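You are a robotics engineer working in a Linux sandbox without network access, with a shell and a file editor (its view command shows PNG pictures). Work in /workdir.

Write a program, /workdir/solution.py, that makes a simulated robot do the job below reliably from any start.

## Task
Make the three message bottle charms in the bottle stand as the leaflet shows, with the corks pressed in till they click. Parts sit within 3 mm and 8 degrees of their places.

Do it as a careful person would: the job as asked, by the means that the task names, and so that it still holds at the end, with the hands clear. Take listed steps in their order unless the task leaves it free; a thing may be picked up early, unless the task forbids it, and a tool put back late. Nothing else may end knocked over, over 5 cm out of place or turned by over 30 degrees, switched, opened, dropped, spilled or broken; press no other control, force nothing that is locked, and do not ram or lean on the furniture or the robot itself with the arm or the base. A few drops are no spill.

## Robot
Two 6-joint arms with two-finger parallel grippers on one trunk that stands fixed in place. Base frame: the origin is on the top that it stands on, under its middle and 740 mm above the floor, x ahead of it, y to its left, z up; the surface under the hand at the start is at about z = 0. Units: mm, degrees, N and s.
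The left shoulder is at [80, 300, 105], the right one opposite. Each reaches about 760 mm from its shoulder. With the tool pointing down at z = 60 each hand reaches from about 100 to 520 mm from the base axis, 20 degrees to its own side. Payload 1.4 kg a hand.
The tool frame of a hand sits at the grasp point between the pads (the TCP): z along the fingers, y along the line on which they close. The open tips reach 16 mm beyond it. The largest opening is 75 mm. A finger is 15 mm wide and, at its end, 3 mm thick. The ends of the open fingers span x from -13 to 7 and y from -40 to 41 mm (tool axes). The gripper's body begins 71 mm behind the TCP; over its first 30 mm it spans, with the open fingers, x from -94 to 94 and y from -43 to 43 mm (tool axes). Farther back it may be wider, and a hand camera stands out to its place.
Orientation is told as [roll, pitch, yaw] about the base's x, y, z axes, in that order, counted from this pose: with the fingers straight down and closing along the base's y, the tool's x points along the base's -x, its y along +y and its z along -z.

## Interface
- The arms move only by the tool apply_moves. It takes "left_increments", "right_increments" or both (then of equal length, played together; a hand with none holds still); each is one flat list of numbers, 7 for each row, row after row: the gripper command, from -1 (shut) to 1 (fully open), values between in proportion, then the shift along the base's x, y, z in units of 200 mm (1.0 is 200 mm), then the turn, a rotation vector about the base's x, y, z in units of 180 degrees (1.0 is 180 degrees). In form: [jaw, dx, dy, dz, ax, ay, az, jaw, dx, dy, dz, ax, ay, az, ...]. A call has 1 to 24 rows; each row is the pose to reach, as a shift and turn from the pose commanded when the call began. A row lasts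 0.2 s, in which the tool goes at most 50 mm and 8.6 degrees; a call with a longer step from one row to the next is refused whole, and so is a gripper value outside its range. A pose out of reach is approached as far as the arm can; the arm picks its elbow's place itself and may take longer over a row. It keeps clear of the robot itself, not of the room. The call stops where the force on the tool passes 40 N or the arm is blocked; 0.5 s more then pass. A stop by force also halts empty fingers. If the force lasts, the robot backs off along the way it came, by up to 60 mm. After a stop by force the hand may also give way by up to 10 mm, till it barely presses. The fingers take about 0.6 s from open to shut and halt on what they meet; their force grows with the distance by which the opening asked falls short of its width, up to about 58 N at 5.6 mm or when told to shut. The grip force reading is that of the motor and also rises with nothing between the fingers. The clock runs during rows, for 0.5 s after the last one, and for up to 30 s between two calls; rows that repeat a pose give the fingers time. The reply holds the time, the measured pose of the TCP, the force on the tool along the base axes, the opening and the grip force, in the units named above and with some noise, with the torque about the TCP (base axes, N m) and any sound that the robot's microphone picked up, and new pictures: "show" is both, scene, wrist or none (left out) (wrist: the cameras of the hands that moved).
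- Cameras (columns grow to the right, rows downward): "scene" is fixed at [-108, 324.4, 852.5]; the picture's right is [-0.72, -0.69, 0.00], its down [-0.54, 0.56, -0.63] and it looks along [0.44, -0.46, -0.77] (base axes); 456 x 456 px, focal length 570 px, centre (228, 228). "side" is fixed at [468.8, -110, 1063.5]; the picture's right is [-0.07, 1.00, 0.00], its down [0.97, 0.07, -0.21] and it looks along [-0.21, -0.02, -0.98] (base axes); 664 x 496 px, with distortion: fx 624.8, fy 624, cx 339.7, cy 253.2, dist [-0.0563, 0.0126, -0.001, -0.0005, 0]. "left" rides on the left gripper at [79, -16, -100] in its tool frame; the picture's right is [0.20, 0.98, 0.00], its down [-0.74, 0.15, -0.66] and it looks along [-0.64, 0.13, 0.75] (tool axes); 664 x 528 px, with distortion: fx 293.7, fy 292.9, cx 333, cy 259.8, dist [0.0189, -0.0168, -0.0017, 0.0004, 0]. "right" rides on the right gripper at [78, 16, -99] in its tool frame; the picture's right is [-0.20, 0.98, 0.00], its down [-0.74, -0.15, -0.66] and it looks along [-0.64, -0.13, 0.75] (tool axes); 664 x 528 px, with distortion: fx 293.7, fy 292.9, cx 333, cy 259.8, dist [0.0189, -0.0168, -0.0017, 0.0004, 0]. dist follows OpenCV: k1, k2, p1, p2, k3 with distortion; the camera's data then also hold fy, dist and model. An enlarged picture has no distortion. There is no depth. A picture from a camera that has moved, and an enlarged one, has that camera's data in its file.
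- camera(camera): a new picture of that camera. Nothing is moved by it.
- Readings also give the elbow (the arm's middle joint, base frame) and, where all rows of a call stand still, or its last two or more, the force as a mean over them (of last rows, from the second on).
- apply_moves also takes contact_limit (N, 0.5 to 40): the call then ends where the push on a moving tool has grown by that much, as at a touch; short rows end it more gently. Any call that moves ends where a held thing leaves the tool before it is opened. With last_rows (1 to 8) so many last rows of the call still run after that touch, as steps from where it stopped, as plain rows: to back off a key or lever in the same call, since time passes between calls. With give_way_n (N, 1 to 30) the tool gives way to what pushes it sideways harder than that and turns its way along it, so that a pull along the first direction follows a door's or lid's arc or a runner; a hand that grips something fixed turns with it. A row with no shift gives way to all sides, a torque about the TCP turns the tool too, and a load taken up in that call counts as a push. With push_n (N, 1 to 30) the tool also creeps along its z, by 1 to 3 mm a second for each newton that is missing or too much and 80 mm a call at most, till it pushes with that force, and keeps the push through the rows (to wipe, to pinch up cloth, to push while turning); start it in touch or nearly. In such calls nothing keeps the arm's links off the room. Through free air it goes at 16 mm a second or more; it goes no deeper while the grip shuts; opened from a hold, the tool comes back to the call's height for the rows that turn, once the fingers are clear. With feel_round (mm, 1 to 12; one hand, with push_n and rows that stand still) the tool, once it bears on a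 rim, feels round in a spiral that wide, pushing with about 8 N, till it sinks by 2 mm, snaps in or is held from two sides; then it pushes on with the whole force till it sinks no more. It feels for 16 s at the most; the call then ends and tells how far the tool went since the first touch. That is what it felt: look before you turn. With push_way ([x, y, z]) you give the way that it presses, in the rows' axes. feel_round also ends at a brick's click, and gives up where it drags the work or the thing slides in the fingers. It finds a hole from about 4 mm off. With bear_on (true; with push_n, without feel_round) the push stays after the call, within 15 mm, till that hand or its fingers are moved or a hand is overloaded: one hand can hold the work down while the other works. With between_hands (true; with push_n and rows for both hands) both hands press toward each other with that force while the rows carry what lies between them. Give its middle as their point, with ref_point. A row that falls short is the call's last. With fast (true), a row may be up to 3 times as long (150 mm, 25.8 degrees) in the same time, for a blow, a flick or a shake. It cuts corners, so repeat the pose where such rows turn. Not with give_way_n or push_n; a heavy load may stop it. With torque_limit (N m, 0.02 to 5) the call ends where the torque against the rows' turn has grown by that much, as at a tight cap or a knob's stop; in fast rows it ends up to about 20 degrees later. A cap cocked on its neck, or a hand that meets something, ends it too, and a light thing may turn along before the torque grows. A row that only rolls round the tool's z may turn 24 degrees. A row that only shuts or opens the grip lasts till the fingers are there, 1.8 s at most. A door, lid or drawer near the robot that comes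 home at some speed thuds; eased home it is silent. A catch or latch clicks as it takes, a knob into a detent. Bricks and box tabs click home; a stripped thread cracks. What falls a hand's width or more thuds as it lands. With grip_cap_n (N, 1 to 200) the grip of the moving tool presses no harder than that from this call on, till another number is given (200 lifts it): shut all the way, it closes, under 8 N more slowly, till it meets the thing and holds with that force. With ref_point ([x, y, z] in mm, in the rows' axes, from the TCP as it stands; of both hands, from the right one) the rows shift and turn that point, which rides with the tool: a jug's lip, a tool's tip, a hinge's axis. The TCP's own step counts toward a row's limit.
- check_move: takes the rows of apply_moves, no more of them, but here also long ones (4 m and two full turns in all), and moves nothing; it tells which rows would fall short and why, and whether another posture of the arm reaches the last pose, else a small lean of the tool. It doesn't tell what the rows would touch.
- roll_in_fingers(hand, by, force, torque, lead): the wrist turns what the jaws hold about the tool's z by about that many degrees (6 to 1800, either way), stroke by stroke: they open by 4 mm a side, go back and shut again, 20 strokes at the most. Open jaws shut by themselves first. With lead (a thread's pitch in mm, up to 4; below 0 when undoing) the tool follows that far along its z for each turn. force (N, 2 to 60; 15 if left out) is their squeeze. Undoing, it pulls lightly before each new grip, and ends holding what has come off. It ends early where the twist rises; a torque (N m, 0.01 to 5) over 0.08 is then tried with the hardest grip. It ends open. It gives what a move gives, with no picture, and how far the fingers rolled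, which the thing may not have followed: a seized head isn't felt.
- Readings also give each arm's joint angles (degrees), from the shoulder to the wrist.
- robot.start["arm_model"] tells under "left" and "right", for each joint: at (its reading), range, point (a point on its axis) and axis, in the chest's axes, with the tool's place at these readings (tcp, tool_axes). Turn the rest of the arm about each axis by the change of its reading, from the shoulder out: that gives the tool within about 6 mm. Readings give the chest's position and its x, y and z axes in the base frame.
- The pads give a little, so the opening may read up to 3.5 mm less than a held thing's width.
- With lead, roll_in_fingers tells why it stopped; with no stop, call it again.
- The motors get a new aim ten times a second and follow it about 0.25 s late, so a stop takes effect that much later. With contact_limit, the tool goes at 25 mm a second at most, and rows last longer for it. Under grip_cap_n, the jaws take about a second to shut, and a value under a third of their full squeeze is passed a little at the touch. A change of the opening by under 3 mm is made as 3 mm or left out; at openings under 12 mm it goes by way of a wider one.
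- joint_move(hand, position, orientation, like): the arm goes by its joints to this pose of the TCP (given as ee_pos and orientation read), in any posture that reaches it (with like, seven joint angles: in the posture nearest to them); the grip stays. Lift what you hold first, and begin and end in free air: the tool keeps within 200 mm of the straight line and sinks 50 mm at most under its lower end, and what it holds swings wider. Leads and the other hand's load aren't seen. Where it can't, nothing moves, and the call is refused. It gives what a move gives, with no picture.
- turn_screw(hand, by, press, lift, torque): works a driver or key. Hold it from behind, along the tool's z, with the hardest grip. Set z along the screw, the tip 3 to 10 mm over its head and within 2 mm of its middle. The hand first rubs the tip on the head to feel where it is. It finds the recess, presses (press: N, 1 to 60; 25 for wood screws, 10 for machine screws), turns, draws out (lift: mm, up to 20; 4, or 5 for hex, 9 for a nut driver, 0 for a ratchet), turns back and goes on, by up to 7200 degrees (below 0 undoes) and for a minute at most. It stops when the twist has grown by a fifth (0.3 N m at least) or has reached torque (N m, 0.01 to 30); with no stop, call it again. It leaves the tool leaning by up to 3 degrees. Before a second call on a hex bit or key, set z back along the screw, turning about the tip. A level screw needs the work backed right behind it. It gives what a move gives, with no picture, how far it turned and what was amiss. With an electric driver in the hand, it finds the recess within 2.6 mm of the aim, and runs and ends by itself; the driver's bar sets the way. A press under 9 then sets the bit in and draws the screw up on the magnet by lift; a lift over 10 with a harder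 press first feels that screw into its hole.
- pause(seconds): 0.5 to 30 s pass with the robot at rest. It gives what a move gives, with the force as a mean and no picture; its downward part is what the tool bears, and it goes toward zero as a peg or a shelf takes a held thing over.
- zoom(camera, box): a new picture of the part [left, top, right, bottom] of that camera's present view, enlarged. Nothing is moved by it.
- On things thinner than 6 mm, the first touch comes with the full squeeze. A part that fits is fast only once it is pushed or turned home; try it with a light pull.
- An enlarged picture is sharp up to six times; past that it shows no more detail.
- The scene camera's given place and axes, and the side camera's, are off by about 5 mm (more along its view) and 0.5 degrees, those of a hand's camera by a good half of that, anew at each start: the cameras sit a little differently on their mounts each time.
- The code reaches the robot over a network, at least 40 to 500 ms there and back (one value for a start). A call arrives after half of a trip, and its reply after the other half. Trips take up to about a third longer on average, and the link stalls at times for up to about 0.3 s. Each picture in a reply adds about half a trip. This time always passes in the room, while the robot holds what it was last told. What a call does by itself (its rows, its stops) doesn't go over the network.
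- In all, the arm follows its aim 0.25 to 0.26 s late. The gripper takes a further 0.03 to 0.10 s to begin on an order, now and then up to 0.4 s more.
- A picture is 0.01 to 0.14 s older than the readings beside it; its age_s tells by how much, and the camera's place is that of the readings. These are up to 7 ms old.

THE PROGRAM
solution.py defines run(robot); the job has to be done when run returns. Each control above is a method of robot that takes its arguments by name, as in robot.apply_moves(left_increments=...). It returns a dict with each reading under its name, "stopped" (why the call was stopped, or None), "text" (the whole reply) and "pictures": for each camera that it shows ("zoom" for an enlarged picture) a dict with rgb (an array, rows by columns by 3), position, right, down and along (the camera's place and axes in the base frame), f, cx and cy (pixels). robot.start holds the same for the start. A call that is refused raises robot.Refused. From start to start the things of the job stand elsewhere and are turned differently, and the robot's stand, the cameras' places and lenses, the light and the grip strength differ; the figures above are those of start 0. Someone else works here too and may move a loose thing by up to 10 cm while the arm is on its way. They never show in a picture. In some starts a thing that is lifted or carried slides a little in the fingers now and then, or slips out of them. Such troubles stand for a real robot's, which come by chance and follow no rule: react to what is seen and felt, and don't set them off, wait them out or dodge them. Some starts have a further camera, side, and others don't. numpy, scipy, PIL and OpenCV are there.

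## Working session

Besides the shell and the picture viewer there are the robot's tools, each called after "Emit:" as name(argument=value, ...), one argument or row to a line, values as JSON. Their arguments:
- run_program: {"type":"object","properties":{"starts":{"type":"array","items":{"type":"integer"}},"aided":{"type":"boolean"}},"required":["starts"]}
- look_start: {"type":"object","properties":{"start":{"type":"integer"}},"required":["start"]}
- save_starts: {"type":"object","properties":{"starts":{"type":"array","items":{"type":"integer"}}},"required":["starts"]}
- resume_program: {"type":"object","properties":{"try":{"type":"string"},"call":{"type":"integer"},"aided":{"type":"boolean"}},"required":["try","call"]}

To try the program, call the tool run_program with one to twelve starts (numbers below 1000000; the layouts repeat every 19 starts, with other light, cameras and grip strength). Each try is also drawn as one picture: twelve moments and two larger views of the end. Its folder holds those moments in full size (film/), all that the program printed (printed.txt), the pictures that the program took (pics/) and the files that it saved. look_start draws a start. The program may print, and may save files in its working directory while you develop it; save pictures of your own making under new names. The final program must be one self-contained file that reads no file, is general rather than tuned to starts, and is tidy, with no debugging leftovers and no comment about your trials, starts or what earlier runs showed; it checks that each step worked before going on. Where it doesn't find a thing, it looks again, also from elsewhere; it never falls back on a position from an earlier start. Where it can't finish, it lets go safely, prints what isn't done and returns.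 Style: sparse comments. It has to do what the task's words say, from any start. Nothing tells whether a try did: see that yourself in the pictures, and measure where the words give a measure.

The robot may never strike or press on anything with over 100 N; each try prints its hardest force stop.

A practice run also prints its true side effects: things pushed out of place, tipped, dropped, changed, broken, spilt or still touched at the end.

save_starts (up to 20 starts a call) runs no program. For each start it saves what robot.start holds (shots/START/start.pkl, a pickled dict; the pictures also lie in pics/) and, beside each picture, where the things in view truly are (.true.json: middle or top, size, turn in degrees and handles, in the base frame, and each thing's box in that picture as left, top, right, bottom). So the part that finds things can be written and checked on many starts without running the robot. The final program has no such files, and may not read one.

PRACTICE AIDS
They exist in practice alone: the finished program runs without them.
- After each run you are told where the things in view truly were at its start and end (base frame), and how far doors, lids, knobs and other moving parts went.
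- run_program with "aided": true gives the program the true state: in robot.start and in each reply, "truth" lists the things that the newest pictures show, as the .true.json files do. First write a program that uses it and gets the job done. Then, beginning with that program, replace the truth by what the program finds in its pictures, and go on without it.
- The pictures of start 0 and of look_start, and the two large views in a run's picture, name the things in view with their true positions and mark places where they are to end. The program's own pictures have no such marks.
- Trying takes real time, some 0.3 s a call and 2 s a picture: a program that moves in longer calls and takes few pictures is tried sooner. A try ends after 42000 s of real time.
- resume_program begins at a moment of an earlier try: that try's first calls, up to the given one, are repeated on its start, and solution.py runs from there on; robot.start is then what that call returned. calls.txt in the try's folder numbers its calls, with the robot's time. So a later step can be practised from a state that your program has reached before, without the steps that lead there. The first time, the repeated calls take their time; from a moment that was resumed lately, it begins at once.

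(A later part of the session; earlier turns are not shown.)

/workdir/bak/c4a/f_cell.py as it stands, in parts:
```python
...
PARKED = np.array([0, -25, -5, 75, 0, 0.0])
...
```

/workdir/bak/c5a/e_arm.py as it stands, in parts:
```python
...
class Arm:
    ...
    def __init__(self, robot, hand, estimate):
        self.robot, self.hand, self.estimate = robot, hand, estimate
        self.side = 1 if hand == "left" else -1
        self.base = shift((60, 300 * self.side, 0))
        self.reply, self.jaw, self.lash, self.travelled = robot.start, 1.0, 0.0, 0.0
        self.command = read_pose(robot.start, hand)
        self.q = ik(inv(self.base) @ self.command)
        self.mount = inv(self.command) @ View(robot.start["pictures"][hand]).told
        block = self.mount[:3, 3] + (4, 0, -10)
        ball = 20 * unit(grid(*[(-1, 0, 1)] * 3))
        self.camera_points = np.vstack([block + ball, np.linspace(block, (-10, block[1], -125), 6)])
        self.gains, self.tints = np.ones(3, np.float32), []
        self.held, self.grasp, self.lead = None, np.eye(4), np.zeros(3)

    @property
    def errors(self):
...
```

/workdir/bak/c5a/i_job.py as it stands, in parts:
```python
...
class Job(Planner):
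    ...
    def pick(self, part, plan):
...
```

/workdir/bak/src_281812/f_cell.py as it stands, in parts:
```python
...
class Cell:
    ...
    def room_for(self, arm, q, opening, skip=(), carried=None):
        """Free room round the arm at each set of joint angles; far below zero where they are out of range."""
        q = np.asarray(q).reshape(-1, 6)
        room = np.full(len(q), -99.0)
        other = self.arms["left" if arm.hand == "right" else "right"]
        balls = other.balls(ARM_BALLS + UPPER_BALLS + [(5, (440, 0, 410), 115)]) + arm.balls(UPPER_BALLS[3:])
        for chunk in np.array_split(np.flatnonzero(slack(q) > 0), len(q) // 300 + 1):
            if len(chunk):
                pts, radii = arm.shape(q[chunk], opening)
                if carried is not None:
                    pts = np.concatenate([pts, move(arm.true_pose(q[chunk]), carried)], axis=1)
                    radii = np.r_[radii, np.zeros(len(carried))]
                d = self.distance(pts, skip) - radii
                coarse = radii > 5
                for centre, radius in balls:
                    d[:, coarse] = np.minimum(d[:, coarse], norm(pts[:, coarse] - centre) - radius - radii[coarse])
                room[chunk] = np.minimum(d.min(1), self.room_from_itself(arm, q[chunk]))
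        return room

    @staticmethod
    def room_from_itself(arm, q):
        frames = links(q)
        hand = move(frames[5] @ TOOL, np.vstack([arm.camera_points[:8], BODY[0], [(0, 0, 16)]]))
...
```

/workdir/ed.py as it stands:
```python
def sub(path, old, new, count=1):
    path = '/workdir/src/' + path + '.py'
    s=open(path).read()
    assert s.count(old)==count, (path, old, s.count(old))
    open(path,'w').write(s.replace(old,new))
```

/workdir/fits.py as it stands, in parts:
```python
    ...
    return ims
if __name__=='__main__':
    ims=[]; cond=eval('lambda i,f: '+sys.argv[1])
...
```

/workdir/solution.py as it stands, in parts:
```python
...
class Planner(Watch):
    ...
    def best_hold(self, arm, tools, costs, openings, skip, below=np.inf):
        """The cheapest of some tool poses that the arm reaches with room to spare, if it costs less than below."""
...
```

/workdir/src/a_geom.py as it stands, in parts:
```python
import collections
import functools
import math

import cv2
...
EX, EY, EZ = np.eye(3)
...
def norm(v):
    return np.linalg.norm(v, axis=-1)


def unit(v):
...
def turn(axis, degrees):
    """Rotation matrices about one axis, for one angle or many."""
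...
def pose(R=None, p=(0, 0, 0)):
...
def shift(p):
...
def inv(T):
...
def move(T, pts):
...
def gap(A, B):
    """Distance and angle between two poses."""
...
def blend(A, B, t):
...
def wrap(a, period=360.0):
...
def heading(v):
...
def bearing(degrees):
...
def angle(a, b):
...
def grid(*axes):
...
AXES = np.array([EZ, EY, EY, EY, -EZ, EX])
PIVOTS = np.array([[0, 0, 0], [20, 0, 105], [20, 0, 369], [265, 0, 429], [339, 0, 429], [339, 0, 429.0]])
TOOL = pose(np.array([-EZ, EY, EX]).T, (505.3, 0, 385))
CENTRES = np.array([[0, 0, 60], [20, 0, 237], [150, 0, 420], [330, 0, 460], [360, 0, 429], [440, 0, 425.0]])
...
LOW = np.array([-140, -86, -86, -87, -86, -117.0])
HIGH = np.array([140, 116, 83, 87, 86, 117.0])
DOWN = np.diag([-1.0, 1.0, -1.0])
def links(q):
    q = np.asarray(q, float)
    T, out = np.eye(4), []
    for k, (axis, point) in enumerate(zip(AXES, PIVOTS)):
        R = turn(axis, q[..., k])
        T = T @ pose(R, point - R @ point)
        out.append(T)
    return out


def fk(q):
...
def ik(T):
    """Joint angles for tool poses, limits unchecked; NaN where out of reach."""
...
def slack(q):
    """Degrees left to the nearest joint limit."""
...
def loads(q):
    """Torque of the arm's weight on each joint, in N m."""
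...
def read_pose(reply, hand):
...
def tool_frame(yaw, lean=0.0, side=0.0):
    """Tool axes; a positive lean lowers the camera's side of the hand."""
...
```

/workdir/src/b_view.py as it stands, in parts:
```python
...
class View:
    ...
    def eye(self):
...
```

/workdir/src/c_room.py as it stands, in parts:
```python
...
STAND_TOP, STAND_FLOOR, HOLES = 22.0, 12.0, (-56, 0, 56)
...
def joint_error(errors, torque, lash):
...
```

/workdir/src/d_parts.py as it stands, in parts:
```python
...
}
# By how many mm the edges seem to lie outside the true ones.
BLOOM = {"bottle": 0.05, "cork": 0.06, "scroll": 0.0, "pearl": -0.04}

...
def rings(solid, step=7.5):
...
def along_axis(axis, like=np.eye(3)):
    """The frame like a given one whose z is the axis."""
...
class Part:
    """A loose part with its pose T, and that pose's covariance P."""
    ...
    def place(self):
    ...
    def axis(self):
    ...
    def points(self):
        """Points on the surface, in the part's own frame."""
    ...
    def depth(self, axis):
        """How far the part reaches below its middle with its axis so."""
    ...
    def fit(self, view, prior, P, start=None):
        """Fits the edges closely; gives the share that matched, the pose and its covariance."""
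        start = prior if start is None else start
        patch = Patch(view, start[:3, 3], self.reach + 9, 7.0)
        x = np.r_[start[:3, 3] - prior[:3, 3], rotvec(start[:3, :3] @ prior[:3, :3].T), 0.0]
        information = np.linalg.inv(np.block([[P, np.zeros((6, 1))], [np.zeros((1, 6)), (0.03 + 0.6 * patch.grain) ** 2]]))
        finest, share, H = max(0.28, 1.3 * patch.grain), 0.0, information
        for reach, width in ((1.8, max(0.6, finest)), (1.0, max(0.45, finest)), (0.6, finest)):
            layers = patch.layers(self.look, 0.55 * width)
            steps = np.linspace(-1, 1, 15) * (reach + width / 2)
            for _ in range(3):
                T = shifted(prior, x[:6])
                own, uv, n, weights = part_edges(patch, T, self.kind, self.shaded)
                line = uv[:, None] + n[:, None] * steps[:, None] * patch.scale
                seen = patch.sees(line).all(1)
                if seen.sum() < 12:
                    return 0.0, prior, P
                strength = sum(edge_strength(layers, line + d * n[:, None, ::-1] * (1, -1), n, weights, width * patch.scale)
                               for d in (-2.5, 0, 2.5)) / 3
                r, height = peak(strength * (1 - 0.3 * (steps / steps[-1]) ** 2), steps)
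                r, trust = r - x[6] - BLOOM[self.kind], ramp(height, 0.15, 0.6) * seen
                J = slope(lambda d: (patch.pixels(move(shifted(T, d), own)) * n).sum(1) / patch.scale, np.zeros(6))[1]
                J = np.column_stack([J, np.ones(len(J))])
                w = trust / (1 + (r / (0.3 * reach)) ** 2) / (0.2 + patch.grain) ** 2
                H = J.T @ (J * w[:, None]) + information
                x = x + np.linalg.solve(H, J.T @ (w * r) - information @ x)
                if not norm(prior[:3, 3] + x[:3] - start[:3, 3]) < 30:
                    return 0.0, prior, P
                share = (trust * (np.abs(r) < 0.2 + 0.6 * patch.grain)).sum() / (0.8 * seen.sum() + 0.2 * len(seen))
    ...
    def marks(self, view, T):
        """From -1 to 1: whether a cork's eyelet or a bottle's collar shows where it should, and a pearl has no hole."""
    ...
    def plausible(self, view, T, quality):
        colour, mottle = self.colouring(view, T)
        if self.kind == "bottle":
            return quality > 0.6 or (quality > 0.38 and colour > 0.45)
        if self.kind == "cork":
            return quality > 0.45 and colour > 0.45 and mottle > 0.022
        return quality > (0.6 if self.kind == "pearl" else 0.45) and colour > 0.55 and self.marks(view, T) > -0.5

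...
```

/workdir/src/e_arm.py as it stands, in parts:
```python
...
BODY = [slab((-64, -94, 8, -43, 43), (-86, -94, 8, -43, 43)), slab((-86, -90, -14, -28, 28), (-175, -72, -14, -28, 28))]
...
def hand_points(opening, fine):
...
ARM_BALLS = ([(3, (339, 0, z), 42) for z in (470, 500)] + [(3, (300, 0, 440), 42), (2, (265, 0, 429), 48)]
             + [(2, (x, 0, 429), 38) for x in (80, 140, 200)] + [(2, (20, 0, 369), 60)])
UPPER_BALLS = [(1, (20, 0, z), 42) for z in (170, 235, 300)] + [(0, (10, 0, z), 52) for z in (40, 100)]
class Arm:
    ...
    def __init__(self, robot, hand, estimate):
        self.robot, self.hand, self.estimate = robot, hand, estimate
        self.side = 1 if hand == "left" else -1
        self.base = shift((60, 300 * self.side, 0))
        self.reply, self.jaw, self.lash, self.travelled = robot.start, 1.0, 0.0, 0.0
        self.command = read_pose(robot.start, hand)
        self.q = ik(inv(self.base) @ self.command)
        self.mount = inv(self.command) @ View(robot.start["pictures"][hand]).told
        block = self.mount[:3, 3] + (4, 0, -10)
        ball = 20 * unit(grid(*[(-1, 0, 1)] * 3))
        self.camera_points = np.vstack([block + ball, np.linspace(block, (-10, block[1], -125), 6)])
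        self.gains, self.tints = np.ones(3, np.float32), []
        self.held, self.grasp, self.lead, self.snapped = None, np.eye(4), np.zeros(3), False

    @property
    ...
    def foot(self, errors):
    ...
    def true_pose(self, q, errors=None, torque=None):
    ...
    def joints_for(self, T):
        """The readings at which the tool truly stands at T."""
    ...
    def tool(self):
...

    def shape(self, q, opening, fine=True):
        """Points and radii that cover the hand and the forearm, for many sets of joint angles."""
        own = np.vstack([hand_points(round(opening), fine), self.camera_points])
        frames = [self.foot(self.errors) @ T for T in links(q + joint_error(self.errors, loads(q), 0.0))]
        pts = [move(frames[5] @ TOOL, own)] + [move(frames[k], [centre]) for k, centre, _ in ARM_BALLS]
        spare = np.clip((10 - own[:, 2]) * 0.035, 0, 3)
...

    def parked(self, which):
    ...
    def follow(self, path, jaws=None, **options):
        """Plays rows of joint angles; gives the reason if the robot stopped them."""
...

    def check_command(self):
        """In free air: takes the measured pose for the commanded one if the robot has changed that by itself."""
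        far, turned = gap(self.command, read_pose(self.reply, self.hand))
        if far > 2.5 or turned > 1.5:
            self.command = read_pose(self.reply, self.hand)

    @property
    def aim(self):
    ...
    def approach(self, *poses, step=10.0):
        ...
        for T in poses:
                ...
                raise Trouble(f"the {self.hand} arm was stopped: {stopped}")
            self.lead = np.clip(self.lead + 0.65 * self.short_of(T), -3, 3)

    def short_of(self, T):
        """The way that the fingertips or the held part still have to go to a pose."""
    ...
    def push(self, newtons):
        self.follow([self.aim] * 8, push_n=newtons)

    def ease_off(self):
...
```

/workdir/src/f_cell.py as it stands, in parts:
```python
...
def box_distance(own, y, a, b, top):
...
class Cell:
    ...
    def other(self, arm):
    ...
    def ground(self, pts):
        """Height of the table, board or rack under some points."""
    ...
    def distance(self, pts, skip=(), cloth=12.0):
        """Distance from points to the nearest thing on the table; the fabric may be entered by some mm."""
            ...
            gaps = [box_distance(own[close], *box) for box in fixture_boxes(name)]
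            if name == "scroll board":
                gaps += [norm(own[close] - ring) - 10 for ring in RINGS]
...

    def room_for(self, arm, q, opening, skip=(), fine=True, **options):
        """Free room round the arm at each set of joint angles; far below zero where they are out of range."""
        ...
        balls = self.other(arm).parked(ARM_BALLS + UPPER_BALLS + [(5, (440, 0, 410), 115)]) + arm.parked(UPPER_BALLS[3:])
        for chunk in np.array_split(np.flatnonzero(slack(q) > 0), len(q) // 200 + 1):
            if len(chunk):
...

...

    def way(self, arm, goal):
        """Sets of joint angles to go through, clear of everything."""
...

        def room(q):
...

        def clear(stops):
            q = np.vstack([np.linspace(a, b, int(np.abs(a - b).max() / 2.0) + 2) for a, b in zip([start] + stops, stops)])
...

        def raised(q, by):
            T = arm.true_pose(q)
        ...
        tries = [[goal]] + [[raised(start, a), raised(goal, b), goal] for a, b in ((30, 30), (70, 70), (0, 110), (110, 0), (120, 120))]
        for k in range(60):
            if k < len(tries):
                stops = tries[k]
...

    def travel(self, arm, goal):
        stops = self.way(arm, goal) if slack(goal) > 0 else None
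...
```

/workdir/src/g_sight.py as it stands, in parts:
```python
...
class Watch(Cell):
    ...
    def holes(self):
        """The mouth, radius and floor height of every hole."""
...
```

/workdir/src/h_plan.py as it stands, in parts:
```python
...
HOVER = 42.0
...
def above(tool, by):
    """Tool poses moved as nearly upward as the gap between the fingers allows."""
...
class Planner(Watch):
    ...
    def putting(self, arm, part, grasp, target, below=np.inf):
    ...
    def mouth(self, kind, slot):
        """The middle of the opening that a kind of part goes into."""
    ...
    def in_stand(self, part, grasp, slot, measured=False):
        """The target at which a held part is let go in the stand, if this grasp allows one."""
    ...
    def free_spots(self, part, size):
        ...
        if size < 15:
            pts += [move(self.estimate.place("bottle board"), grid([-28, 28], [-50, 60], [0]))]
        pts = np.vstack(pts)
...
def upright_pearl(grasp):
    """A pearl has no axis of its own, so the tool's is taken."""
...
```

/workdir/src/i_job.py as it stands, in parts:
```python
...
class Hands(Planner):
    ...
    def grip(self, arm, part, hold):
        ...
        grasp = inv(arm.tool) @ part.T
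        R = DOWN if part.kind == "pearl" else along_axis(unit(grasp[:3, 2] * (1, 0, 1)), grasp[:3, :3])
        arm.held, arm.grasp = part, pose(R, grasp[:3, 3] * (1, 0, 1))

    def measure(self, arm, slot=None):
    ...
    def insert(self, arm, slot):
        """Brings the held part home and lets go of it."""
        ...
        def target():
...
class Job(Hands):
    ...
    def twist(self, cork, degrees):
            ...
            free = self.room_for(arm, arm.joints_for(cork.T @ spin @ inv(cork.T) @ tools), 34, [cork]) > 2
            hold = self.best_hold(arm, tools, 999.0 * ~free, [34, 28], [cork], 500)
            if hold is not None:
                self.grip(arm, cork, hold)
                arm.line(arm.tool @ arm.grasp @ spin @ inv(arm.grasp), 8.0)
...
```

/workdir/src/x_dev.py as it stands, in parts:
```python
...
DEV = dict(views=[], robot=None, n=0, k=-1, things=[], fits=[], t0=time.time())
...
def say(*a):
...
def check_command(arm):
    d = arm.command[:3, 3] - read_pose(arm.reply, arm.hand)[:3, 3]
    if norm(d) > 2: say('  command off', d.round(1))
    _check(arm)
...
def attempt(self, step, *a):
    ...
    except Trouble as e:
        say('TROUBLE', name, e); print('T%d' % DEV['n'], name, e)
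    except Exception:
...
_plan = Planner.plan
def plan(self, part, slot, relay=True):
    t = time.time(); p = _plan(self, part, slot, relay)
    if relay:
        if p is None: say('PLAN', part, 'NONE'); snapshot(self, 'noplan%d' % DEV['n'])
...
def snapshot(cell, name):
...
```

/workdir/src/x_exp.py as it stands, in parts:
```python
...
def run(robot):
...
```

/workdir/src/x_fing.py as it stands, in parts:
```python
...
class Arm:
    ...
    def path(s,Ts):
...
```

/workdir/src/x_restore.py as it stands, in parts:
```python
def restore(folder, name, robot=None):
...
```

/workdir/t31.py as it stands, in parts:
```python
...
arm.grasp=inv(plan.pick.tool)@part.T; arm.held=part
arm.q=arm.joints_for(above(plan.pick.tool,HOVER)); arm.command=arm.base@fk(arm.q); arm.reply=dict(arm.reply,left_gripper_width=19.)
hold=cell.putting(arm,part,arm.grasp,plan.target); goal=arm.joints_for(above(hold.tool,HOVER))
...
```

View /workdir/v/a.png

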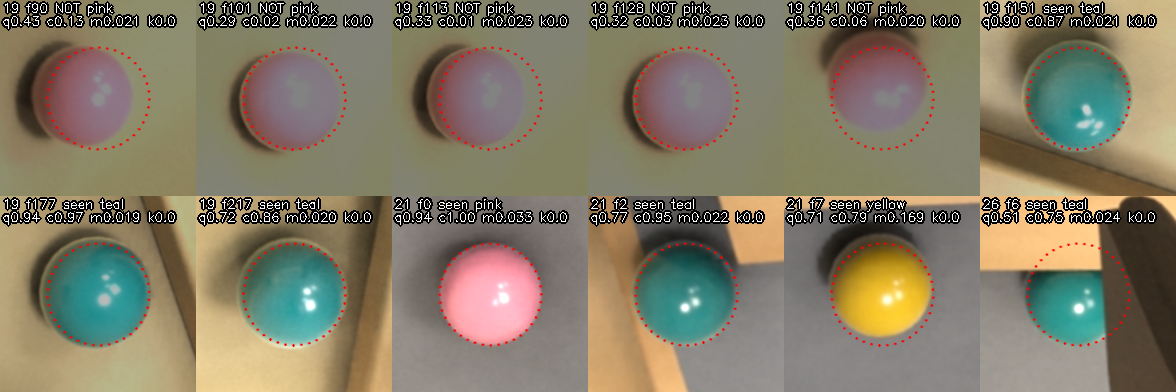

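```bash
cd /workdir; python3 - <<'E'
from ed import sub
sub('d_parts','''# By how many mm the edges seem to lie outside the true ones.
BLOOM = {"bottle": 0.05, "cork": 0.06, "scroll": 0.0, "pearl": -0.04}''','''# By how many mm the edges seem to lie outside the true ones, and how much that varies.
BLOOM = {"bottle": (0.05, 0.03), "cork": (0.06, 0.03), "scroll": (0.0, 0.03), "pearl": (-0.1, 0.2)}''')
sub('d_parts','''        information = np.linalg.inv(np.block([[P, np.zeros((6, 1))], [np.zeros((1, 6)), (0.03 + 0.6 * patch.grain) ** 2]]))
''','''        bloom, doubt = BLOOM[self.kind]
        information = np.linalg.inv(np.block([[P, np.zeros((6, 1))], [np.zeros((1, 6)), (doubt + 0.6 * patch.grain) ** 2]]))
''')
sub('d_parts','r - x[6] - BLOOM[self.kind],','r - x[6] - bloom,')
sub('d_parts','''quality > (0.6 if self.kind == "pearl" else 0.45) and colour > 0.55 and self.marks(view, T) > -0.5''','''quality > (0.55 if self.kind == "pearl" else 0.45) and colour > 0.45 and self.marks(view, T) > -0.55''')
sub('e_arm','''    def check_command(self):
        """In free air: takes the measured pose for the commanded one if the robot has changed that by itself."""
        far, turned = gap(self.command, read_pose(self.reply, self.hand))
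        if far > 2.5 or turned > 1.5:
            self.command = read_pose(self.reply, self.hand)
''','''    def check_command(self):
        """In free air: brings the pose that is thought to be commanded in line with the readings."""
        reading = read_pose(self.reply, self.hand)
        far, turned = gap(self.command, reading)
        self.command = blend(self.command, reading, 1.0 if self.crept or far > 7 or turned > 2.5 else 0.15)
        self.crept = False
''')
sub('e_arm','''        self.held, self.grasp, self.lead, self.snapped = None, np.eye(4), np.zeros(3), False
''','''        self.held, self.grasp, self.lead = None, np.eye(4), np.zeros(3)
        self.snapped = self.crept = False
''')
sub('e_arm','''        self.follow([self.aim] * 8, push_n=newtons)
''','''        self.crept = True
        self.follow([self.aim] * 8, push_n=newtons)
''')
sub('e_arm','self.short_of(T), -3, 3)','self.short_of(T), -4, 4)')
sub('x_dev','if norm(d) > 2:','if norm(d) > 4 or arm.crept:')
sub('x_dev',"say('TROUBLE', name, e);","say('TROUBLE', name, e); snapshot(self, 't%d' % DEV['n']);")
s=open('src/f_cell.py').read()
a=s.index("        def clear(stops):"); b=s.index("        def raised(")
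s=s[:a]+'''        def tightest(stops):
            """The least room on a way, leaving out what its ends make unavoidable."""
            q = np.vstack([np.linspace(a, b, int(np.abs(a - b).max() / 2.0) + 2) for a, b in zip([start] + stops, stops)])
            tips = arm.true_pose(q)[:, :3, 3]
            lowest = np.minimum(*[min(tips[k, 2], 95) - 8 + 0.6 * norm(tips - tips[k]) for k in (0, -1)])
            if (tips[:, 2] < np.minimum(lowest, 100)).any():
                return -99.0
            need = np.minimum(*[min(end, 15) - 0.5 + 0.12 * np.maximum(np.abs(q - q[k]).max(1) * 2, norm(tips - tips[k]))
                                for end, k in zip(ends, (0, -1))])
            free = room(q)
            return free[free < need].min(initial=99.0)

'''+s[b:]
a=s.index("        for k in range(60):\n            if k < len(tries)"); b=s.index("    def travel(")
s=s[:a]+'''        best = (-99.0, None)
        for k in range(90):
            if k < len(tries):
                stops = tries[k]
            else:
                middle = np.clip((start + goal) / 2 + self.random.normal((0, -15, -10, 0, 0, 0), 14), LOW + 1, HIGH - 1)
                stops = [raised(start, self.random.uniform(5, 90)), middle, raised(goal, self.random.uniform(5, 90)), goal]
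            best = max(best, (tightest(stops), stops), key=lambda way: way[0])
            if best[0] > max(22 - 0.6 * max(k - 10, 0), 4):
                return best[1]
        return None

'''+s[b:]
open('src/f_cell.py','w').write(s)
E
cat > bench.py <<'E'
# bench.py seed n kind: random lying parts on real layouts -> plans and ways
from dev import *
def cells():
    out=[]
    for f in sorted(glob.glob('runs/01[34]*/state.pkl')): out.append((os.path.dirname(f),'state'))
    return out
def ways(cell,part,plan,slot):
    arm=plan.arm; arm.q=PARKED.copy(); arm.command=arm.base@fk(arm.q); arm.held=None
    arm.reply=dict(arm.reply,**{arm.hand+'_gripper_width':plan.pick.opening})
    q=arm.joints_for(above(plan.pick.tool,HOVER))
    if cell.way(arm,q) is None: return 'NOWAY1'
    arm.q=q; arm.command=arm.base@fk(q); arm.grasp=inv(plan.pick.tool)@part.T; arm.held=part
    if part.kind=='pearl': arm.grasp=upright_pearl(arm.grasp)
    arm.reply=dict(arm.reply,**{arm.hand+'_gripper_width':2*part.radius})
    hold=cell.putting(arm,part,arm.grasp,plan.target or cell.in_stand(part,arm.grasp,slot))
    r='NOPUT' if hold is None else 'NOWAY2' if cell.way(arm,arm.joints_for(above(hold.tool,HOVER))) is None else 'ok'
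    arm.held=None; return r
def setup(seed,kind):
    rng=np.random.default_rng(seed); C=cells(); cell=restore(*C[seed%len(C)])
    for p in cell.parts: p.__dict__.setdefault('sure',False)
    if kind!='bottle':
        cell.parts=[p for p in cell.parts if p.kind!='bottle' and (kind!='cork' or p.kind=='cork' or p.colour=='purple')]
        for slot in range(3):
            b=Part('bottle',None,shift(cell.mouth('bottle',slot)+EZ*19)); b.home=slot; cell.parts.append(b); cell.installed['bottle',slot]=b
    part=[p for p in cell.parts if p.kind==kind and p.colour!='purple'][0]
    board=cell.estimate.place('bottle board' if kind in('bottle','cork') else 'scroll board')
    while True:
        at=move(board,(rng.uniform(-150,150),rng.uniform(-110,190),0)); axis=EZ if kind=='pearl' else bearing(rng.uniform(0,360))
        part.T=pose(along_axis(axis),at+EZ*(cell.ground(at)+part.depth(axis)+0.1))
        pts=move(part.T,np.vstack([part.points()]+[rings(((z,part.radius),),30) for z in np.linspace(-1,1,7)*(part.reach-6)*(kind=='bottle')]))
        if cell.ground(at)<10 and cell.distance(pts,[part],cloth=0).min()>0: return cell,part
if __name__=='__main__':
    kind=sys.argv[3]; tally=collections.Counter()
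    for seed in range(int(sys.argv[1]),int(sys.argv[1])+int(sys.argv[2])):
        cell,part=setup(seed,kind); t=time.time(); plan=cell.plan(part,1); t=time.time()-t
        what='NONE' if plan is None else ('home' if plan.target is None else 'up' if plan.target.poses[0][2,2]>.9 else 'relay')+' '+ways(cell,part,plan,1)
        tally[what]+=1; tally['t']+=t
        if 'NO' in what or t>25:
            own=move(inv(cell.estimate.place('bottle board' if kind in('bottle','cork') else 'scroll board')),part.place)
            print(seed,what,part.place.round(),part.axis.round(2),'own',own.round(),'%.0fs'%t,flush=True)
    print(dict(tally))
E
ls runs/01[34]*/state.pkl | wc -l; (timeout 560 python3 bench.py 0 30 cork > b1.txt 2>&1 &); timeout 560 python3 bench.py 0 30 bottle > b2.txt 2>&1; sleep 5; cat b1.txt; echo; cat b2.txt
```

```text
8
7 up ok [510.  23.  10.] [ 0.16 -0.99  0.  ] own [ 38. 159.  10.] 73s
9 NONE [339. -56.  18.] [-0.8 -0.6  0. ] own [111. -24.  18.] 70s

15 NONE [525.  43.  10.] [0.99 0.11 0.  ] own [ 17. 172.  10.] 82s
17 home NOWAY1 [332. 201.  10.] [-0.79 -0.61  0.  ] own [-145.  -34.   10.] 3s
21 up NOWAY1 [125.  22.  19.] [0.35 0.94 0.  ] own [ -67. -106.   19.] 4s
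{'relay ok': 6, 't': 205.72863936424255, 'up ok': 9, 'home ok': 12, 'NONE': 1, 'home NOWAY1': 1, 'up NOWAY1': 1}
```

```bash
cd /workdir; cat b1.txt; cat > t35.py <<'E'
from bench import *
import cProfile,pstats
cell,part=setup(9,'cork')
cProfile.run('cell.plan(part,1)','/tmp/prof')
pstats.Stats('/tmp/prof').sort_stats('cumtime').print_stats(22)
E
python3 t35.py | tail -28 | cut -c1-130
```

```text
7 up ok [510.  23.  10.] [ 0.16 -0.99  0.  ] own [ 38. 159.  10.] 73s
9 NONE [339. -56.  18.] [-0.8 -0.6  0. ] own [111. -24.  18.] 70s
11 up ok [237. 149.  10.] [ 0.9  -0.44  0.  ] own [-141.  -66.   10.] 48s
12 up ok [524. 132.  10.] [0.37 0.93 0.  ] own [-75. 174.  10.] 79s
13 relay ok [ 361. -176.   10.] [ 0.37 -0.93  0.  ] own [109. 147.  10.] 26s
   Ordered by: cumulative time
   List reduced from 238 to 22 due to restriction <22>

   ncalls  tottime  percall  cumtime  percall filename:lineno(function)
        1    0.000    0.000  104.415  104.415 {built-in method builtins.exec}
        1    0.000    0.000  104.415  104.415 <string>:1(<module>)
     17/1    0.002    0.000  104.415  104.415 /workdir/src/h_plan.py:147(plan)
       29    0.092    0.003  104.164    3.592 /workdir/src/h_plan.py:127(search)
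     9933    0.775    0.000  102.771    0.010 /workdir/src/h_plan.py:43(best_hold)
        1    0.002    0.002  102.198  102.198 /workdir/src/h_plan.py:164(relay)
    14295    3.414    0.000   83.609    0.006 /workdir/src/f_cell.py:72(room_for)
     9736    0.124    0.000   64.947    0.007 /workdir/src/h_plan.py:73(taking)
      197    0.033    0.000   38.283    0.194 /workdir/src/h_plan.py:77(putting)
    28590    1.300    0.000   32.585    0.001 /workdir/src/e_arm.py:99(shape)
    46118    5.020    0.000   29.721    0.001 /workdir/src/a_geom.py:161(loads)
   117593    4.651    0.000   26.892    0.000 /workdir/src/a_geom.py:124(links)
    14313    4.768    0.000   25.746    0.002 /workdir/src/f_cell.py:44(distance)
   769870    8.810    0.000   18.585    0.000 /workdir/src/a_geom.py:28(turn)
    17528    0.290    0.000   16.662    0.001 /workdir/src/e_arm.py:84(joints_for)
  1432917    1.152    0.000   15.530    0.000 /workdir/src/a_geom.py:19(norm)
  2620087   13.566    0.000   13.566    0.000 {method 'reduce' of 'numpy.ufunc' objects}
  1150451    3.217    0.000    7.469    0.000 /workdir/src/a_geom.py:44(pose)
    14295    0.945    0.000    7.331    0.001 /workdir/src/f_cell.py:87(room_from_itself)
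```

```bash
cd /workdir; python3 - <<'E'
from ed import sub
sub('a_geom','import functools\n','import functools\nimport heapq\n')
sub('a_geom','    return np.linalg.norm(v, axis=-1)\n','    return np.sqrt(np.einsum("...i,...i", v, v))\n')
sub('a_geom','''    T, out = np.eye(4), []
    for k, (axis, point) in enumerate(zip(AXES, PIVOTS)):
        R = turn(axis, q[..., k])
        T = T @ pose(R, point - R @ point)
        out.append(T)
    return out
''','''    a = np.radians(q)[..., None, None]
    joints = np.eye(4) + np.sin(a) * TWISTS + (1 - np.cos(a)) * (TWISTS @ TWISTS)
    return list(itertools.accumulate(np.moveaxis(joints, -3, 0), np.matmul))
''')
sub('a_geom','import heapq\n','import heapq\nimport itertools\n')
sub('a_geom','''    q = np.asarray(q, float)
    a = np.radians(q)''','''    a = np.radians(q)''')
sub('a_geom','''TOOL = pose(''','''TWISTS = np.array([pose(np.cross(np.eye(3), axis), np.cross(point, axis)) - np.diag([0, 0, 0, 1]) for axis, point in zip(AXES, PIVOTS)])
TOOL = pose(''')
sub('e_arm','''    def shape(self, q, opening, fine=True):
        """Points and radii that cover the hand and the forearm, for many sets of joint angles."""
        own = np.vstack([hand_points(round(opening), fine), self.camera_points])
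        frames = [self.foot(self.errors) @ T for T in links(q + joint_error(self.errors, loads(q), 0.0))]
''','''    def frames(self, q):
        return self.foot(self.errors) @ np.array(links(q + joint_error(self.errors, loads(q), 0.0)))

    def shape(self, frames, opening, fine):
        """Points and radii that cover the hand and the forearm, for many postures."""
        own = np.vstack([hand_points(round(opening), fine), self.camera_points])
''')
s=open('src/f_cell.py').read()
a=s.index("        for chunk in np.array_split(np.flatnonzero(slack(q) > 0)"); b=s.index("    def way(")
s=s[:a]+'''        for chunk in np.array_split(np.flatnonzero(slack(q) > 0), len(q) // 300 + 1):
            if len(chunk):
                frames = arm.frames(q[chunk])
                pts, radii = arm.shape(frames, opening, fine)
                d = (self.distance(pts, skip) - radii).min(1)
                pts, radii = arm.shape(frames, opening, False)
                for centre, radius in balls:
                    d = np.minimum(d, (norm(pts - centre) - radii).min(1) - radius - 5)
                hand = move(frames[5] @ TOOL, np.vstack([arm.camera_points[:27], BODY[0], [(0, 0, 16)]]))
                for k, centre, radius in ARM_BALLS + UPPER_BALLS:
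                    if k in (1, 2):
                        d = np.minimum(d, norm(hand - move(frames[k], [centre])).min(1) - radius - 6)
                room[chunk] = d
        return room

'''+s[b:]
s=s.replace("def room_for(self, arm, q, opening, skip=(), fine=True, **options):","def room_for(self, arm, q, opening, skip=(), fine=True):")
open('src/f_cell.py','w').write(s)
E
cat > src/h_plan.py <<'E'


# ---------------------------------------------------------------- choosing grasps

# With their costs: where along its axis a part is held, and where on the pads.
ALONG = {"bottle": {19: 0, 8: 5, -3: 9, -12: 14, -20: 22}, "cork": {0: 0}, "scroll": {10: 0, 0: 14}, "pearl": {0: 0}}
PADS = {(0, 8): 0, (0, 10): 1, (0, 12): 3, (2, 12): 5, (-2, 12): 5, (0, 13.5): 8, (3, 13): 10, (-3, 13): 10}
LEANS = (0, 10, 20, 30, 36, 40, 44, 48, 52, 56, 64, 76, 90, 104, 118, 132)
SPINS = turn(EZ, np.arange(0, 360, 7.5))
HOVER = 42.0
# How high a part's middle ends above the mouth that it goes into.
SEATED = {"bottle": 29.0 + STAND_FLOOR - STAND_TOP, "pearl": -48.0, "scroll": -27.0, "cork": 6.0}

Hold = collections.namedtuple("Hold", "cost tool opening")
Target = collections.namedtuple("Target", "poses costs touched final")
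Plan = collections.namedtuple("Plan", "cost arm pick target")


def above(tool, by):
    """Tool poses moved as nearly upward as the gap between the fingers allows."""
    across = tool[..., :3, 1]
    return shift(by * unit(EZ - across * across[..., 2:])) @ tool


def ease(q):
    """Degrees left to a joint limit or to the stretched arm."""
    return np.minimum(slack(q), np.nan_to_num(0.6 * (q[..., 2] + 70), nan=-99.0))


@functools.lru_cache(None)
def grasps(kind):
    """Ways to hold a part: (cost, angle between its axis and the fingers, its pose in the tool's frame)."""
    return [(dear + shallow, abs(lean), inv(pose(tool_frame(0, lean), EZ * along - tool_frame(0, lean) @ (x, 0, z))))
            for lean in sorted({*LEANS, *np.negative(LEANS)}, key=abs) for along, dear in ALONG[kind].items()
            for (x, z), shallow in PADS.items() if x == 0 or lean != 0]


def as_held(part, grasp):
    """A pearl has no axis of its own, so the tool's is taken."""
    return pose(DOWN, grasp[:3, 3]) if part.kind == "pearl" else grasp


class Planner(Watch):
    """Chooses how a part is taken and where it is put next."""

    def holds(self, arm, tools, costs, openings, skip, below=np.inf):
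        """Those of some tool poses that the arm reaches with room to spare, as (index, hold), cheapest first."""
        costs = costs + 0.4 * np.degrees(np.abs(np.arcsin(tools[:, 2, 1].clip(-1, 1))))
        index = np.flatnonzero((tools[:, 2, 2] < -0.3) & (np.abs(tools[:, 2, 1]) < 0.52) & (costs < below))
        tools, q = tools[index], arm.joints_for(tools[index])
        spare = np.minimum(ease(q), ease(arm.joints_for(above(tools, HOVER + 8))) + 2)
        costs = costs[index] + 0.5 * np.maximum(15 - spare, 0) + 0.02 * np.abs(q[:, 3:] - (60, 0, 0)).sum(1)
        if arm.held is not None:
            costs = costs + np.minimum(1.5 * np.abs(q - arm.joints_for(above(arm.tool, -HOVER))).max(1), 12)
        waiting = np.flatnonzero((spare > 3) & (costs < below))
        waiting, ready, size = waiting[np.argsort(costs[waiting])], [], 16
        while len(waiting) or ready:
            if ready and (not len(waiting) or ready[0][0] <= costs[waiting[0]]):
                total, k, opening = heapq.heappop(ready)
                yield index[k], Hold(total, tools[k], opening)
                continue
            chunk, waiting, size = waiting[:size], waiting[size:], min(2 * size, 256)
            for extra, opening in enumerate(openings):
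                rough = chunk[self.room_for(arm, q[chunk], opening, skip, fine=False) > 0.8]
                if len(rough):
                    room = self.room_for(arm, q[rough], opening, skip)
                    touch = -self.cloth.distance(move(tools[rough], hand_points(round(opening), False)).reshape(-1, 3))
                    totals = (costs[rough] + 4 * extra ** 2 + 2 * np.clip(5 - room, 0, 5) ** 1.7
                              + 3 * touch.reshape(len(rough), -1).max(1, initial=0))
                    for total, k in zip(totals[room > 0.8], rough[room > 0.8]):
                        if total < below:
                            heapq.heappush(ready, (total, k, opening))
                    chunk = np.setdiff1d(chunk, rough[room > 3.5])

    def putting(self, arm, part, grasp, target, below=np.inf):
        """The best hold in which a part reaches a target, or None."""
        openings, skip = [2 * part.radius + 16, 2 * part.radius + 8], [part, *target.touched]
        return next((hold for _, hold in self.holds(arm, target.poses @ inv(grasp), target.costs, openings, skip, below)), None)

    def mouth(self, kind, slot):
        """The middle of the opening that a kind of part goes into."""
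        if kind == "bottle":
            return move(self.estimate.place("stand"), (HOLES[slot], 0, STAND_TOP))
        return move(self.installed["bottle", slot].T, EZ * 29)

    def in_stand(self, part, grasp, slot, measured=False):
        """The target at which a held part is let go in the stand, if this grasp allows one."""
        tips = move(inv(grasp), hand_points(round(2 * part.radius), False)[:, :3])
        tips = tips[norm(tips[:, :2]) < 26, 2].min()
        z = {"bottle": SEATED["bottle"], "pearl": 1.2 - tips, "scroll": max(2.0 - tips, -1.0), "cork": SEATED["cork"]}[part.kind]
        fits = {"bottle": tips > -13, "pearl": True, "scroll": z < 8,
                "cork": tips > (-5.6 if measured else -3.1) and angle(grasp[:3, 2], -EZ) < 9}[part.kind]
        askew = np.abs(wrap(heading(SPINS[:, :, 0]), 180)) * (measured and part.kind == "cork")
        poses = pose(self.estimate.place("stand")[:3, :3] @ SPINS, self.mouth(part.kind, slot) + EZ * z)
        touched = [other for other in self.parts if other.home == slot]
        return Target(poses, 40 * (askew > 1) + 0.3 * askew, touched, True) if fits else None

    def free_spots(self, part, size):
        """Level places in the right arm's easy reach with so much free room, and their costs."""
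        right = self.arms["right"].base[:3, 3]
        pts = [grid(np.arange(160, 480, 24), np.arange(-640, 120, 24), [0])]
        if size < 15:
            pts += [move(self.estimate.place("bottle board"), grid([-28, 28], [-50, 60], [0]))]
        pts = np.vstack(pts)
        pts = pts[np.abs(norm(pts - right) - 305) < 125]
        pts[:, 2] = self.ground(pts)
        ring = bearing(np.arange(0, 360, 30.0))
        level = np.all([self.ground(pts + r * d) == pts[:, 2] for d in ring for r in (size / 2, size)], axis=0)
        around = np.array([pts + (size + 8) * d + EZ * 8 for d in ring] + [pts + EZ * 8])
        pts = pts[level & (self.distance(around, [part], cloth=-10.0).min(0) > 7.5)]
        crowd = np.min([norm((pts - other.place)[:, :2]) - other.reach for other in self.parts if other is not part] + [np.full(len(pts), 99)], axis=0)
        stand = box_distance(move(inv(self.estimate.place("stand")), pts), 0, 84, 30, 99)
        pits = np.min([norm((pts - mouth)[:, :2]) - radius for mouth, radius, _ in self.holes()], axis=0)
        keep = (crowd > 24) & (stand > 35) & (pits > size + 2)
        costs = (0.2 * np.maximum(50 - crowd, 0) + 0.01 * norm(pts - part.place) + 0.01 * norm(pts - self.mouth("bottle", 1))
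                 + 0.08 * np.maximum(norm(pts - right) - 380, 0))
        return pts[keep], costs[keep]

    def put_aside(self, part, axis=EZ, drops=(0,)):
        """The target of all free spots for a part with its axis so, from which it may have to drop by some mm."""
        pts, costs = self.free_spots(part, 11 if axis is EZ else part.reach + 8)
        spins = SPINS[::2] @ along_axis(axis)
        poses = [pose(spins, (pts + EZ * (part.depth(axis) + drop))[:, None]).reshape(-1, 4, 4) for drop in drops]
        return Target(np.vstack(poses), np.concatenate([np.repeat(costs + 3 * drop, len(spins)) for drop in drops]), [], False)

    def picks(self, arm, part, costs, below=np.inf):
        """For each grasp that has a cost and can be taken: its number and the best hold for it, cheapest first."""
        numbers, known = np.flatnonzero(np.isfinite(costs)), set()
        if len(numbers) and norm(part.place - arm.base[:3, 3]) < 720:
            tools = part.T @ pose(SPINS) @ inv(np.array([grasps(part.kind)[k][2] for k in numbers]))[:, None]
            openings = 2 * part.radius + np.array([14, 8, 5])
            for k, hold in self.holds(arm, tools.reshape(-1, 4, 4), np.repeat(costs[numbers], len(SPINS)), openings, [part], below):
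                if k // len(SPINS) not in known:
                    known.add(k // len(SPINS))
                    yield numbers[k // len(SPINS)], hold

    def direct(self, part, slot, stage, staged, below=np.inf):
        """The cheapest plan that ends in the stand or upright at the stage; staged keeps the holds found for the latter."""
        standing, best, ends = part.kind == "pearl" or part.axis[2] > 0.98, None, []
        for cost, lean, grasp in grasps(part.kind):
            cost, ways = cost + 0.15 * lean * standing, []
            if lean <= (40 if standing and part.kind != "pearl" else 56):
                home = self.in_stand(part, as_held(part, grasp), slot)
                ways = [(cost + 0.5 * max(lean - 15, 0), home)] * (home is not None) + [(cost + 30, stage)]
            ends.append(ways)
        for arm in self.arms.values():
            left = arm.hand == "left"
            prices = [[(cost + (43 if target.final else 3) * left, target) for cost, target in ways] for ways in ends]
            least = np.array([min([cost for cost, _ in ways], default=np.inf) for ways in prices])
            for k, pick in self.picks(arm, part, least, below):
                if pick.cost >= below:
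                    break
                grasp = as_held(part, grasps(part.kind)[k][2])
                for cost, target in prices[k]:
                    cost += pick.cost - least[k]
                    if cost >= below:
                        continue
                    if target.final:
                        put = self.putting(arm, part, grasp, target, below - cost)
                    elif (arm.hand, k) in staged:
                        put = staged[arm.hand, k]
                    else:
                        put = staged[arm.hand, k] = self.putting(arm, part, grasp, target, 45)
                    if put is not None and cost + put.cost < below:
                        below = cost + put.cost
                        best = Plan(below, arm, pick, None if target.final else target)
        return best

    def plan(self, part, slot):
        """Straight into the stand if that is easy, else upright to a free spot, else laid down with a better heading."""
        stage, staged = self.put_aside(part), {}
        best = self.direct(part, slot, stage, staged)
        if part.kind == "pearl" or part.axis[2] > 0.98 or (best is not None and best.cost < 75):
            return best
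        costs = np.array([cost + 0.1 * abs(90 - lean) for cost, lean, _ in grasps(part.kind)])
        picks = sorted([(pick, arm, k) for arm in self.arms.values() for k, pick in itertools.islice(self.picks(arm, part, costs, 90), 12)],
                       key=lambda row: row[0].cost)
        below = np.inf if best is None else best.cost - 15
        for there in self.lying_places(part):
            target = Target(there @ pose(SPINS), np.zeros(len(SPINS)), [], False)
            for pick, arm, k in picks:
                put = self.putting(arm, part, grasps(part.kind)[k][2], target, min(below - pick.cost, 30))
                if put is not None:
                    here, part.T = part.T, there
                    after = self.direct(part, slot, stage, staged, min(below - pick.cost - put.cost, 75))
                    part.T = here
                    if after is not None:
                        return Plan(pick.cost + put.cost + after.cost, arm, pick, target)
                    break
        return best

    def lying_places(self, part):
        """Poses in which a part may be laid down to be stood up from there."""
        pts, costs = self.free_spots(part, part.reach + 8)
        chosen = []
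        for point in pts[np.argsort(costs + 0.05 * np.abs(pts[:, 1] + 60) - 0.5 * pts[:, 2])]:
            if len(chosen) < 5 and all(norm(point - other) > 45 for other in chosen):
                chosen.append(point)
        for yaw in (0, 45, -45, 90, -90, 135, -135, 180):
            for point in chosen:
                axis = bearing(heading(self.arms["right"].base[:3, 3] - point) + yaw)
                yield pose(along_axis(axis), point + EZ * part.depth(axis))
E
python3 - <<'E'
import sys; sys.path.insert(0,'/workdir')
from ed import sub
sub('i_job','''        R = DOWN if part.kind == "pearl" else along_axis(unit(grasp[:3, 2] * (1, 0, 1)), grasp[:3, :3])
        arm.held, arm.grasp = part, pose(R, grasp[:3, 3] * (1, 0, 1))
''','''        centred = pose(along_axis(unit(grasp[:3, 2] * (1, 0, 1)), grasp[:3, :3]), grasp[:3, 3] * (1, 0, 1))
        arm.held, arm.grasp = part, as_held(part, centred)
''')
sub('i_job','''            hold = self.best_hold(arm, tools, 999.0 * ~free, [34, 28], [cork], 500)
            if hold is not None:
''','''            for _, hold in self.holds(arm, tools[free], np.zeros(free.sum()), [34, 28], [cork]):
''')
s=open('/workdir/src/x_dev.py').read()
s=s.replace("def plan(self, part, slot, relay=True):\n    t = time.time(); p = _plan(self, part, slot, relay)\n    if relay:","def plan(self, part, slot):\n    t = time.time(); p = _plan(self, part, slot)\n    if True:")
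open('/workdir/src/x_dev.py','w').write(s)
E
sed -i "s/upright_pearl(arm.grasp)/as_held(part,arm.grasp)/" bench.py
python3 - <<'E'
import sys; sys.path.insert(0,'/workdir')
from dev import *
q=np.random.default_rng(0).uniform(-60,60,(5,6)); q[:,3]=50
print(np.abs(ik(fk(q))-q).max(), fk(q[0]).shape)
E
(timeout 560 python3 bench.py 0 40 cork > b1.txt 2>&1 &); timeout 560 python3 bench.py 0 40 bottle > b2.txt 2>&1; sleep 20; cat b1.txt; echo; cat b2.txt
```

```text
180.0 (4, 4)
9 NONE [339. -56.  18.] [-0.8 -0.6  0. ] own [111. -24.  18.] 1s
17 up NOWAY2 [332. 201.  10.] [-0.79 -0.61  0.  ] own [-145.  -34.   10.] 4s
29 up ok [278.  77.  10.] [-0.99 -0.12  0.  ] own [-135.   42.   10.] 64s
{'relay ok': 16, 't': 539.0071425437927, 'up ok': 12, 'NONE': 1, 'up NOWAY2': 1}

2 up NOWAY2 [213. 171.  19.] [-0.16  0.99  0.  ] own [-94. -93.  19.] 2s
17 home NOWAY1 [332. 201.  10.] [-0.79 -0.61  0.  ] own [-145.  -34.   10.] 1s
21 up NOWAY1 [125.  22.  19.] [0.35 0.94 0.  ] own [ -67. -106.   19.] 1s
30 relay NOWAY2 [385.   0.  19.] [ 0.67 -0.74  0.  ] own [ 28. 125.  19.] 2s
{'relay ok': 11, 't': 60.66209840774536, 'up NOWAY2': 1, 'home ok': 14, 'up ok': 11, 'home NOWAY1': 1, 'up NOWAY1': 1, 'relay NOWAY2': 1}
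```

```bash
cd /workdir; sleep 30; cat b1.txt | tr -d '\0'; pgrep -f bench.py; cat > t36.py <<'E'
from bench import *
old={}; exec(open('bak/c5b/a_geom.py').read(),old)
q=np.random.default_rng(0).uniform(-60,60,(5,6)); print(np.abs(fk(q)-old['fk'](q)).max())
for seed,kind in ((2,'bottle'),(17,'bottle'),(21,'bottle'),(30,'bottle'),(17,'cork')):
    cell,part=setup(seed,kind); plan=cell.plan(part,1); arm=plan.arm
    def why(q,op,skip):
        pts,r=arm.shape(arm.frames(q[None]),op,True); d=(cell.distance(pts,skip)-r)[0]
        return '%s room %.0f env %.0f at %s'%(q.round(),cell.room_for(arm,q,op,skip)[0],d.min(),pts[0,d.argmin()].round())
    print(seed,kind,arm.hand,ways(cell,part,plan,1))
    for by in (0,HOVER): print('  pick',by,why(arm.joints_for(above(plan.pick.tool,by)),plan.pick.opening,[part]))
    arm.grasp=inv(plan.pick.tool)@part.T
    hold=cell.putting(arm,part,arm.grasp,plan.target or cell.in_stand(part,arm.grasp,1))
    for by in (0,HOVER): print('  put ',by,why(arm.joints_for(above(hold.tool,by)),20,[part]),above(hold.tool,by)[:3,3].round())
E
python3 t36.py
```

```text
9 NONE [339. -56.  18.] [-0.8 -0.6  0. ] own [111. -24.  18.] 1s
17 up NOWAY2 [332. 201.  10.] [-0.79 -0.61  0.  ] own [-145.  -34.   10.] 4s
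29 up ok [278.  77.  10.] [-0.99 -0.12  0.  ] own [-135.   42.   10.] 64s
{'relay ok': 16, 't': 539.0071425437927, 'up ok': 12, 'NONE': 1, 'up NOWAY2': 1}
4888
4891
1.1368683772161603e-13
2 bottle left NOWAY2
  pick 0 [ 10. -24.  68.  44.  35. -91.] room 5 env 5 at [190. 187.  13.]
  pick 42.0 [ 10. -30.  61.  58.  35. -91.] room 16 env 47 at [189. 187.  55.]
  put  0 [-62. -33.  68.  -3.   6.   0.] room 8 env 8 at [ -1. 408. 326.] [180.  42.  62.]
  put  42.0 [-62. -36.  59.  10.   6.   1.] room -5 env -5 at [ -8. 421. 316.] [180.  42. 104.]
17 bottle right NOWAY1
  pick 0 [66. 40. -5.  9. 20. 19.] room 4 env 4 at [322. 219.   4.]
  pick 42.0 [ 66.  37. -10.  16.  20.  19.] room 12 env 15 at [350. 186.  70.]
  put  0 [ -8.  21.  26.  62. -37.  60.] room 8 env 8 at [ 305. -206.   30.] [ 319. -208.   46.]
  put  42.0 [ -8.  16.  21.  72. -37.  60.] room 64 env 64 at [ 311. -320.   67.] [ 319. -208.   88.]
21 bottle left NOWAY1
  pick 0 [-58.  -4.  44.  31.  35.  47.] room 2 env 2 at [147.  36.  10.]
  pick 42.0 [-57.  -6.  36.  42.  35.  49.] room 4 env 4 at [ 58. 309. 369.]
  put  0 [-41.  27.  18.  59.  49. -66.] room 7 env 7 at [295.  23.  29.] [194.  -9.  72.]
  put  42.0 [-41.  23.  13.  68.  49. -66.] room 53 env 53 at [295.  23.  71.] [194.  -9. 114.]
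30 bottle left NOWAY2
  pick 0 [-42.  39. -19.  54.   6.   4.] room 6 env 6 at [381. -22.  14.]
  pick 42.0 [-41.  39. -28.  63.   6.   4.] room 18 env 18 at [489. -34. 141.]
  put  0 [-65.  52. -40.  66.  13.  84.] room 3 env 3 at [ 286. -156.    3.] [ 289. -167.   22.]
  put  42.0 [-65.  51. -49.  75.  13.  84.] room 9 env 42 at [ 272. -157.   47.] [ 286. -162.   63.]
17 cork right NOWAY2
  pick 0 [66. 40. -4.  8. 20. 19.] room 4 env 4 at [320. 217.   4.]
  pick 42.0 [66. 36. -9. 16. 20. 19.] room 13 env 39 at [344. 185.  46.]
  put  0 [ 81.  33.  10.  59.  37. -74.] room 6 env 6 at [258.  21.  14.] [247.  12.  30.]
  put  42.0 [ 81.  29.   5.  67.  37. -74.] room 39 env 39 at [ 82.  50. 160.] [247.  12.  72.]
```

```bash
cd /workdir; cat b1.txt | tr -d '\0'; pkill -f bench.py; cat > t36.py <<'E'
from bench import *
cell,part=setup(17,'bottle'); plan=cell.plan(part,1); arm=plan.arm
goal=arm.joints_for(above(plan.pick.tool,HOVER))
q=np.linspace(PARKED,goal,12); pts,r=arm.shape(arm.frames(q),33,True); d=cell.distance(pts)-r
print(np.c_[q,cell.room_for(arm,q,33),d.min(1),arm.true_pose(q)[:,:3,3]].round())
print(cell.other(arm).parked(ARM_BALLS+[(5,(440,0,410),115)]), fk(PARKED)[:3,3])
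q=np.array([arm.joints_for(shift(EZ*z)@above(plan.pick.tool,HOVER)) for z in (0,20,40,60,80)]); print(cell.room_for(arm,q,33))
E
python3 t36.py
```

```text
9 NONE [339. -56.  18.] [-0.8 -0.6  0. ] own [111. -24.  18.] 1s
17 up NOWAY2 [332. 201.  10.] [-0.79 -0.61  0.  ] own [-145.  -34.   10.] 4s
{'relay ok': 25, 't': 146.4689335823059, 'up ok': 13, 'NONE': 1, 'up NOWAY2': 1}
29 up ok [278.  77.  10.] [-0.99 -0.12  0.  ] own [-135.   42.   10.] 64s
{'relay ok': 16, 't': 539.0071425437927, 'up ok': 12, 'NONE': 1, 'up NOWAY2': 1}
[[   0.  -25.   -5.   75.    0.    0.   99.  183.  286. -303.  319.]
 [   6.  -19.   -5.   70.    2.    2.  106.  192.  325. -279.  312.]
 [  12.  -14.   -6.   64.    4.    3.  109.  198.  360. -246.  302.]
 [  18.   -8.   -6.   59.    5.    5.  109.  200.  389. -206.  288.]
 [  24.   -2.   -7.   54.    7.    7.  110.  200.  412. -161.  270.]
 [  30.    3.   -7.   48.    9.    9.  109.  185.  427. -110.  248.]
 [  36.    9.   -8.   43.   11.   10.  108.  167.  434.  -57.  224.]
 [  42.   14.   -8.   38.   13.   12.  107.  157.  431.   -2.  196.]
 [  48.   20.   -9.   32.   14.   14.  106.  150.  419.   53.  166.]
 [  54.   26.   -9.   27.   16.   16.   62.  118.  397.  105.  133.]
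 [  60.   31.  -10.   22.   18.   17.   16.   16.  367.  154.   98.]
 [  66.   37.  -10.   16.   20.   19.   12.   16.  328.  198.   61.]]
[(array([231.92, 300.  , 495.39]), 42), (array([253.14, 300.  , 516.61]), 42), (array([183.13, 300.  , 501.76]), 42), (array([150.61, 300.  , 518.73]), 48), (array([ -9.61, 300.  , 426.23]), 38), (array([ 42.35, 300.  , 456.23]), 38), (array([ 94.31, 300.  , 486.23]), 38), (array([-31.57, 300.  , 344.27]), 60), (array([260.91, 300.  , 381.55]), 115)] [229.41   0.   317.7 ]
[ 12.07  -2.14 -14.99 -26.09 -35.  ]
```

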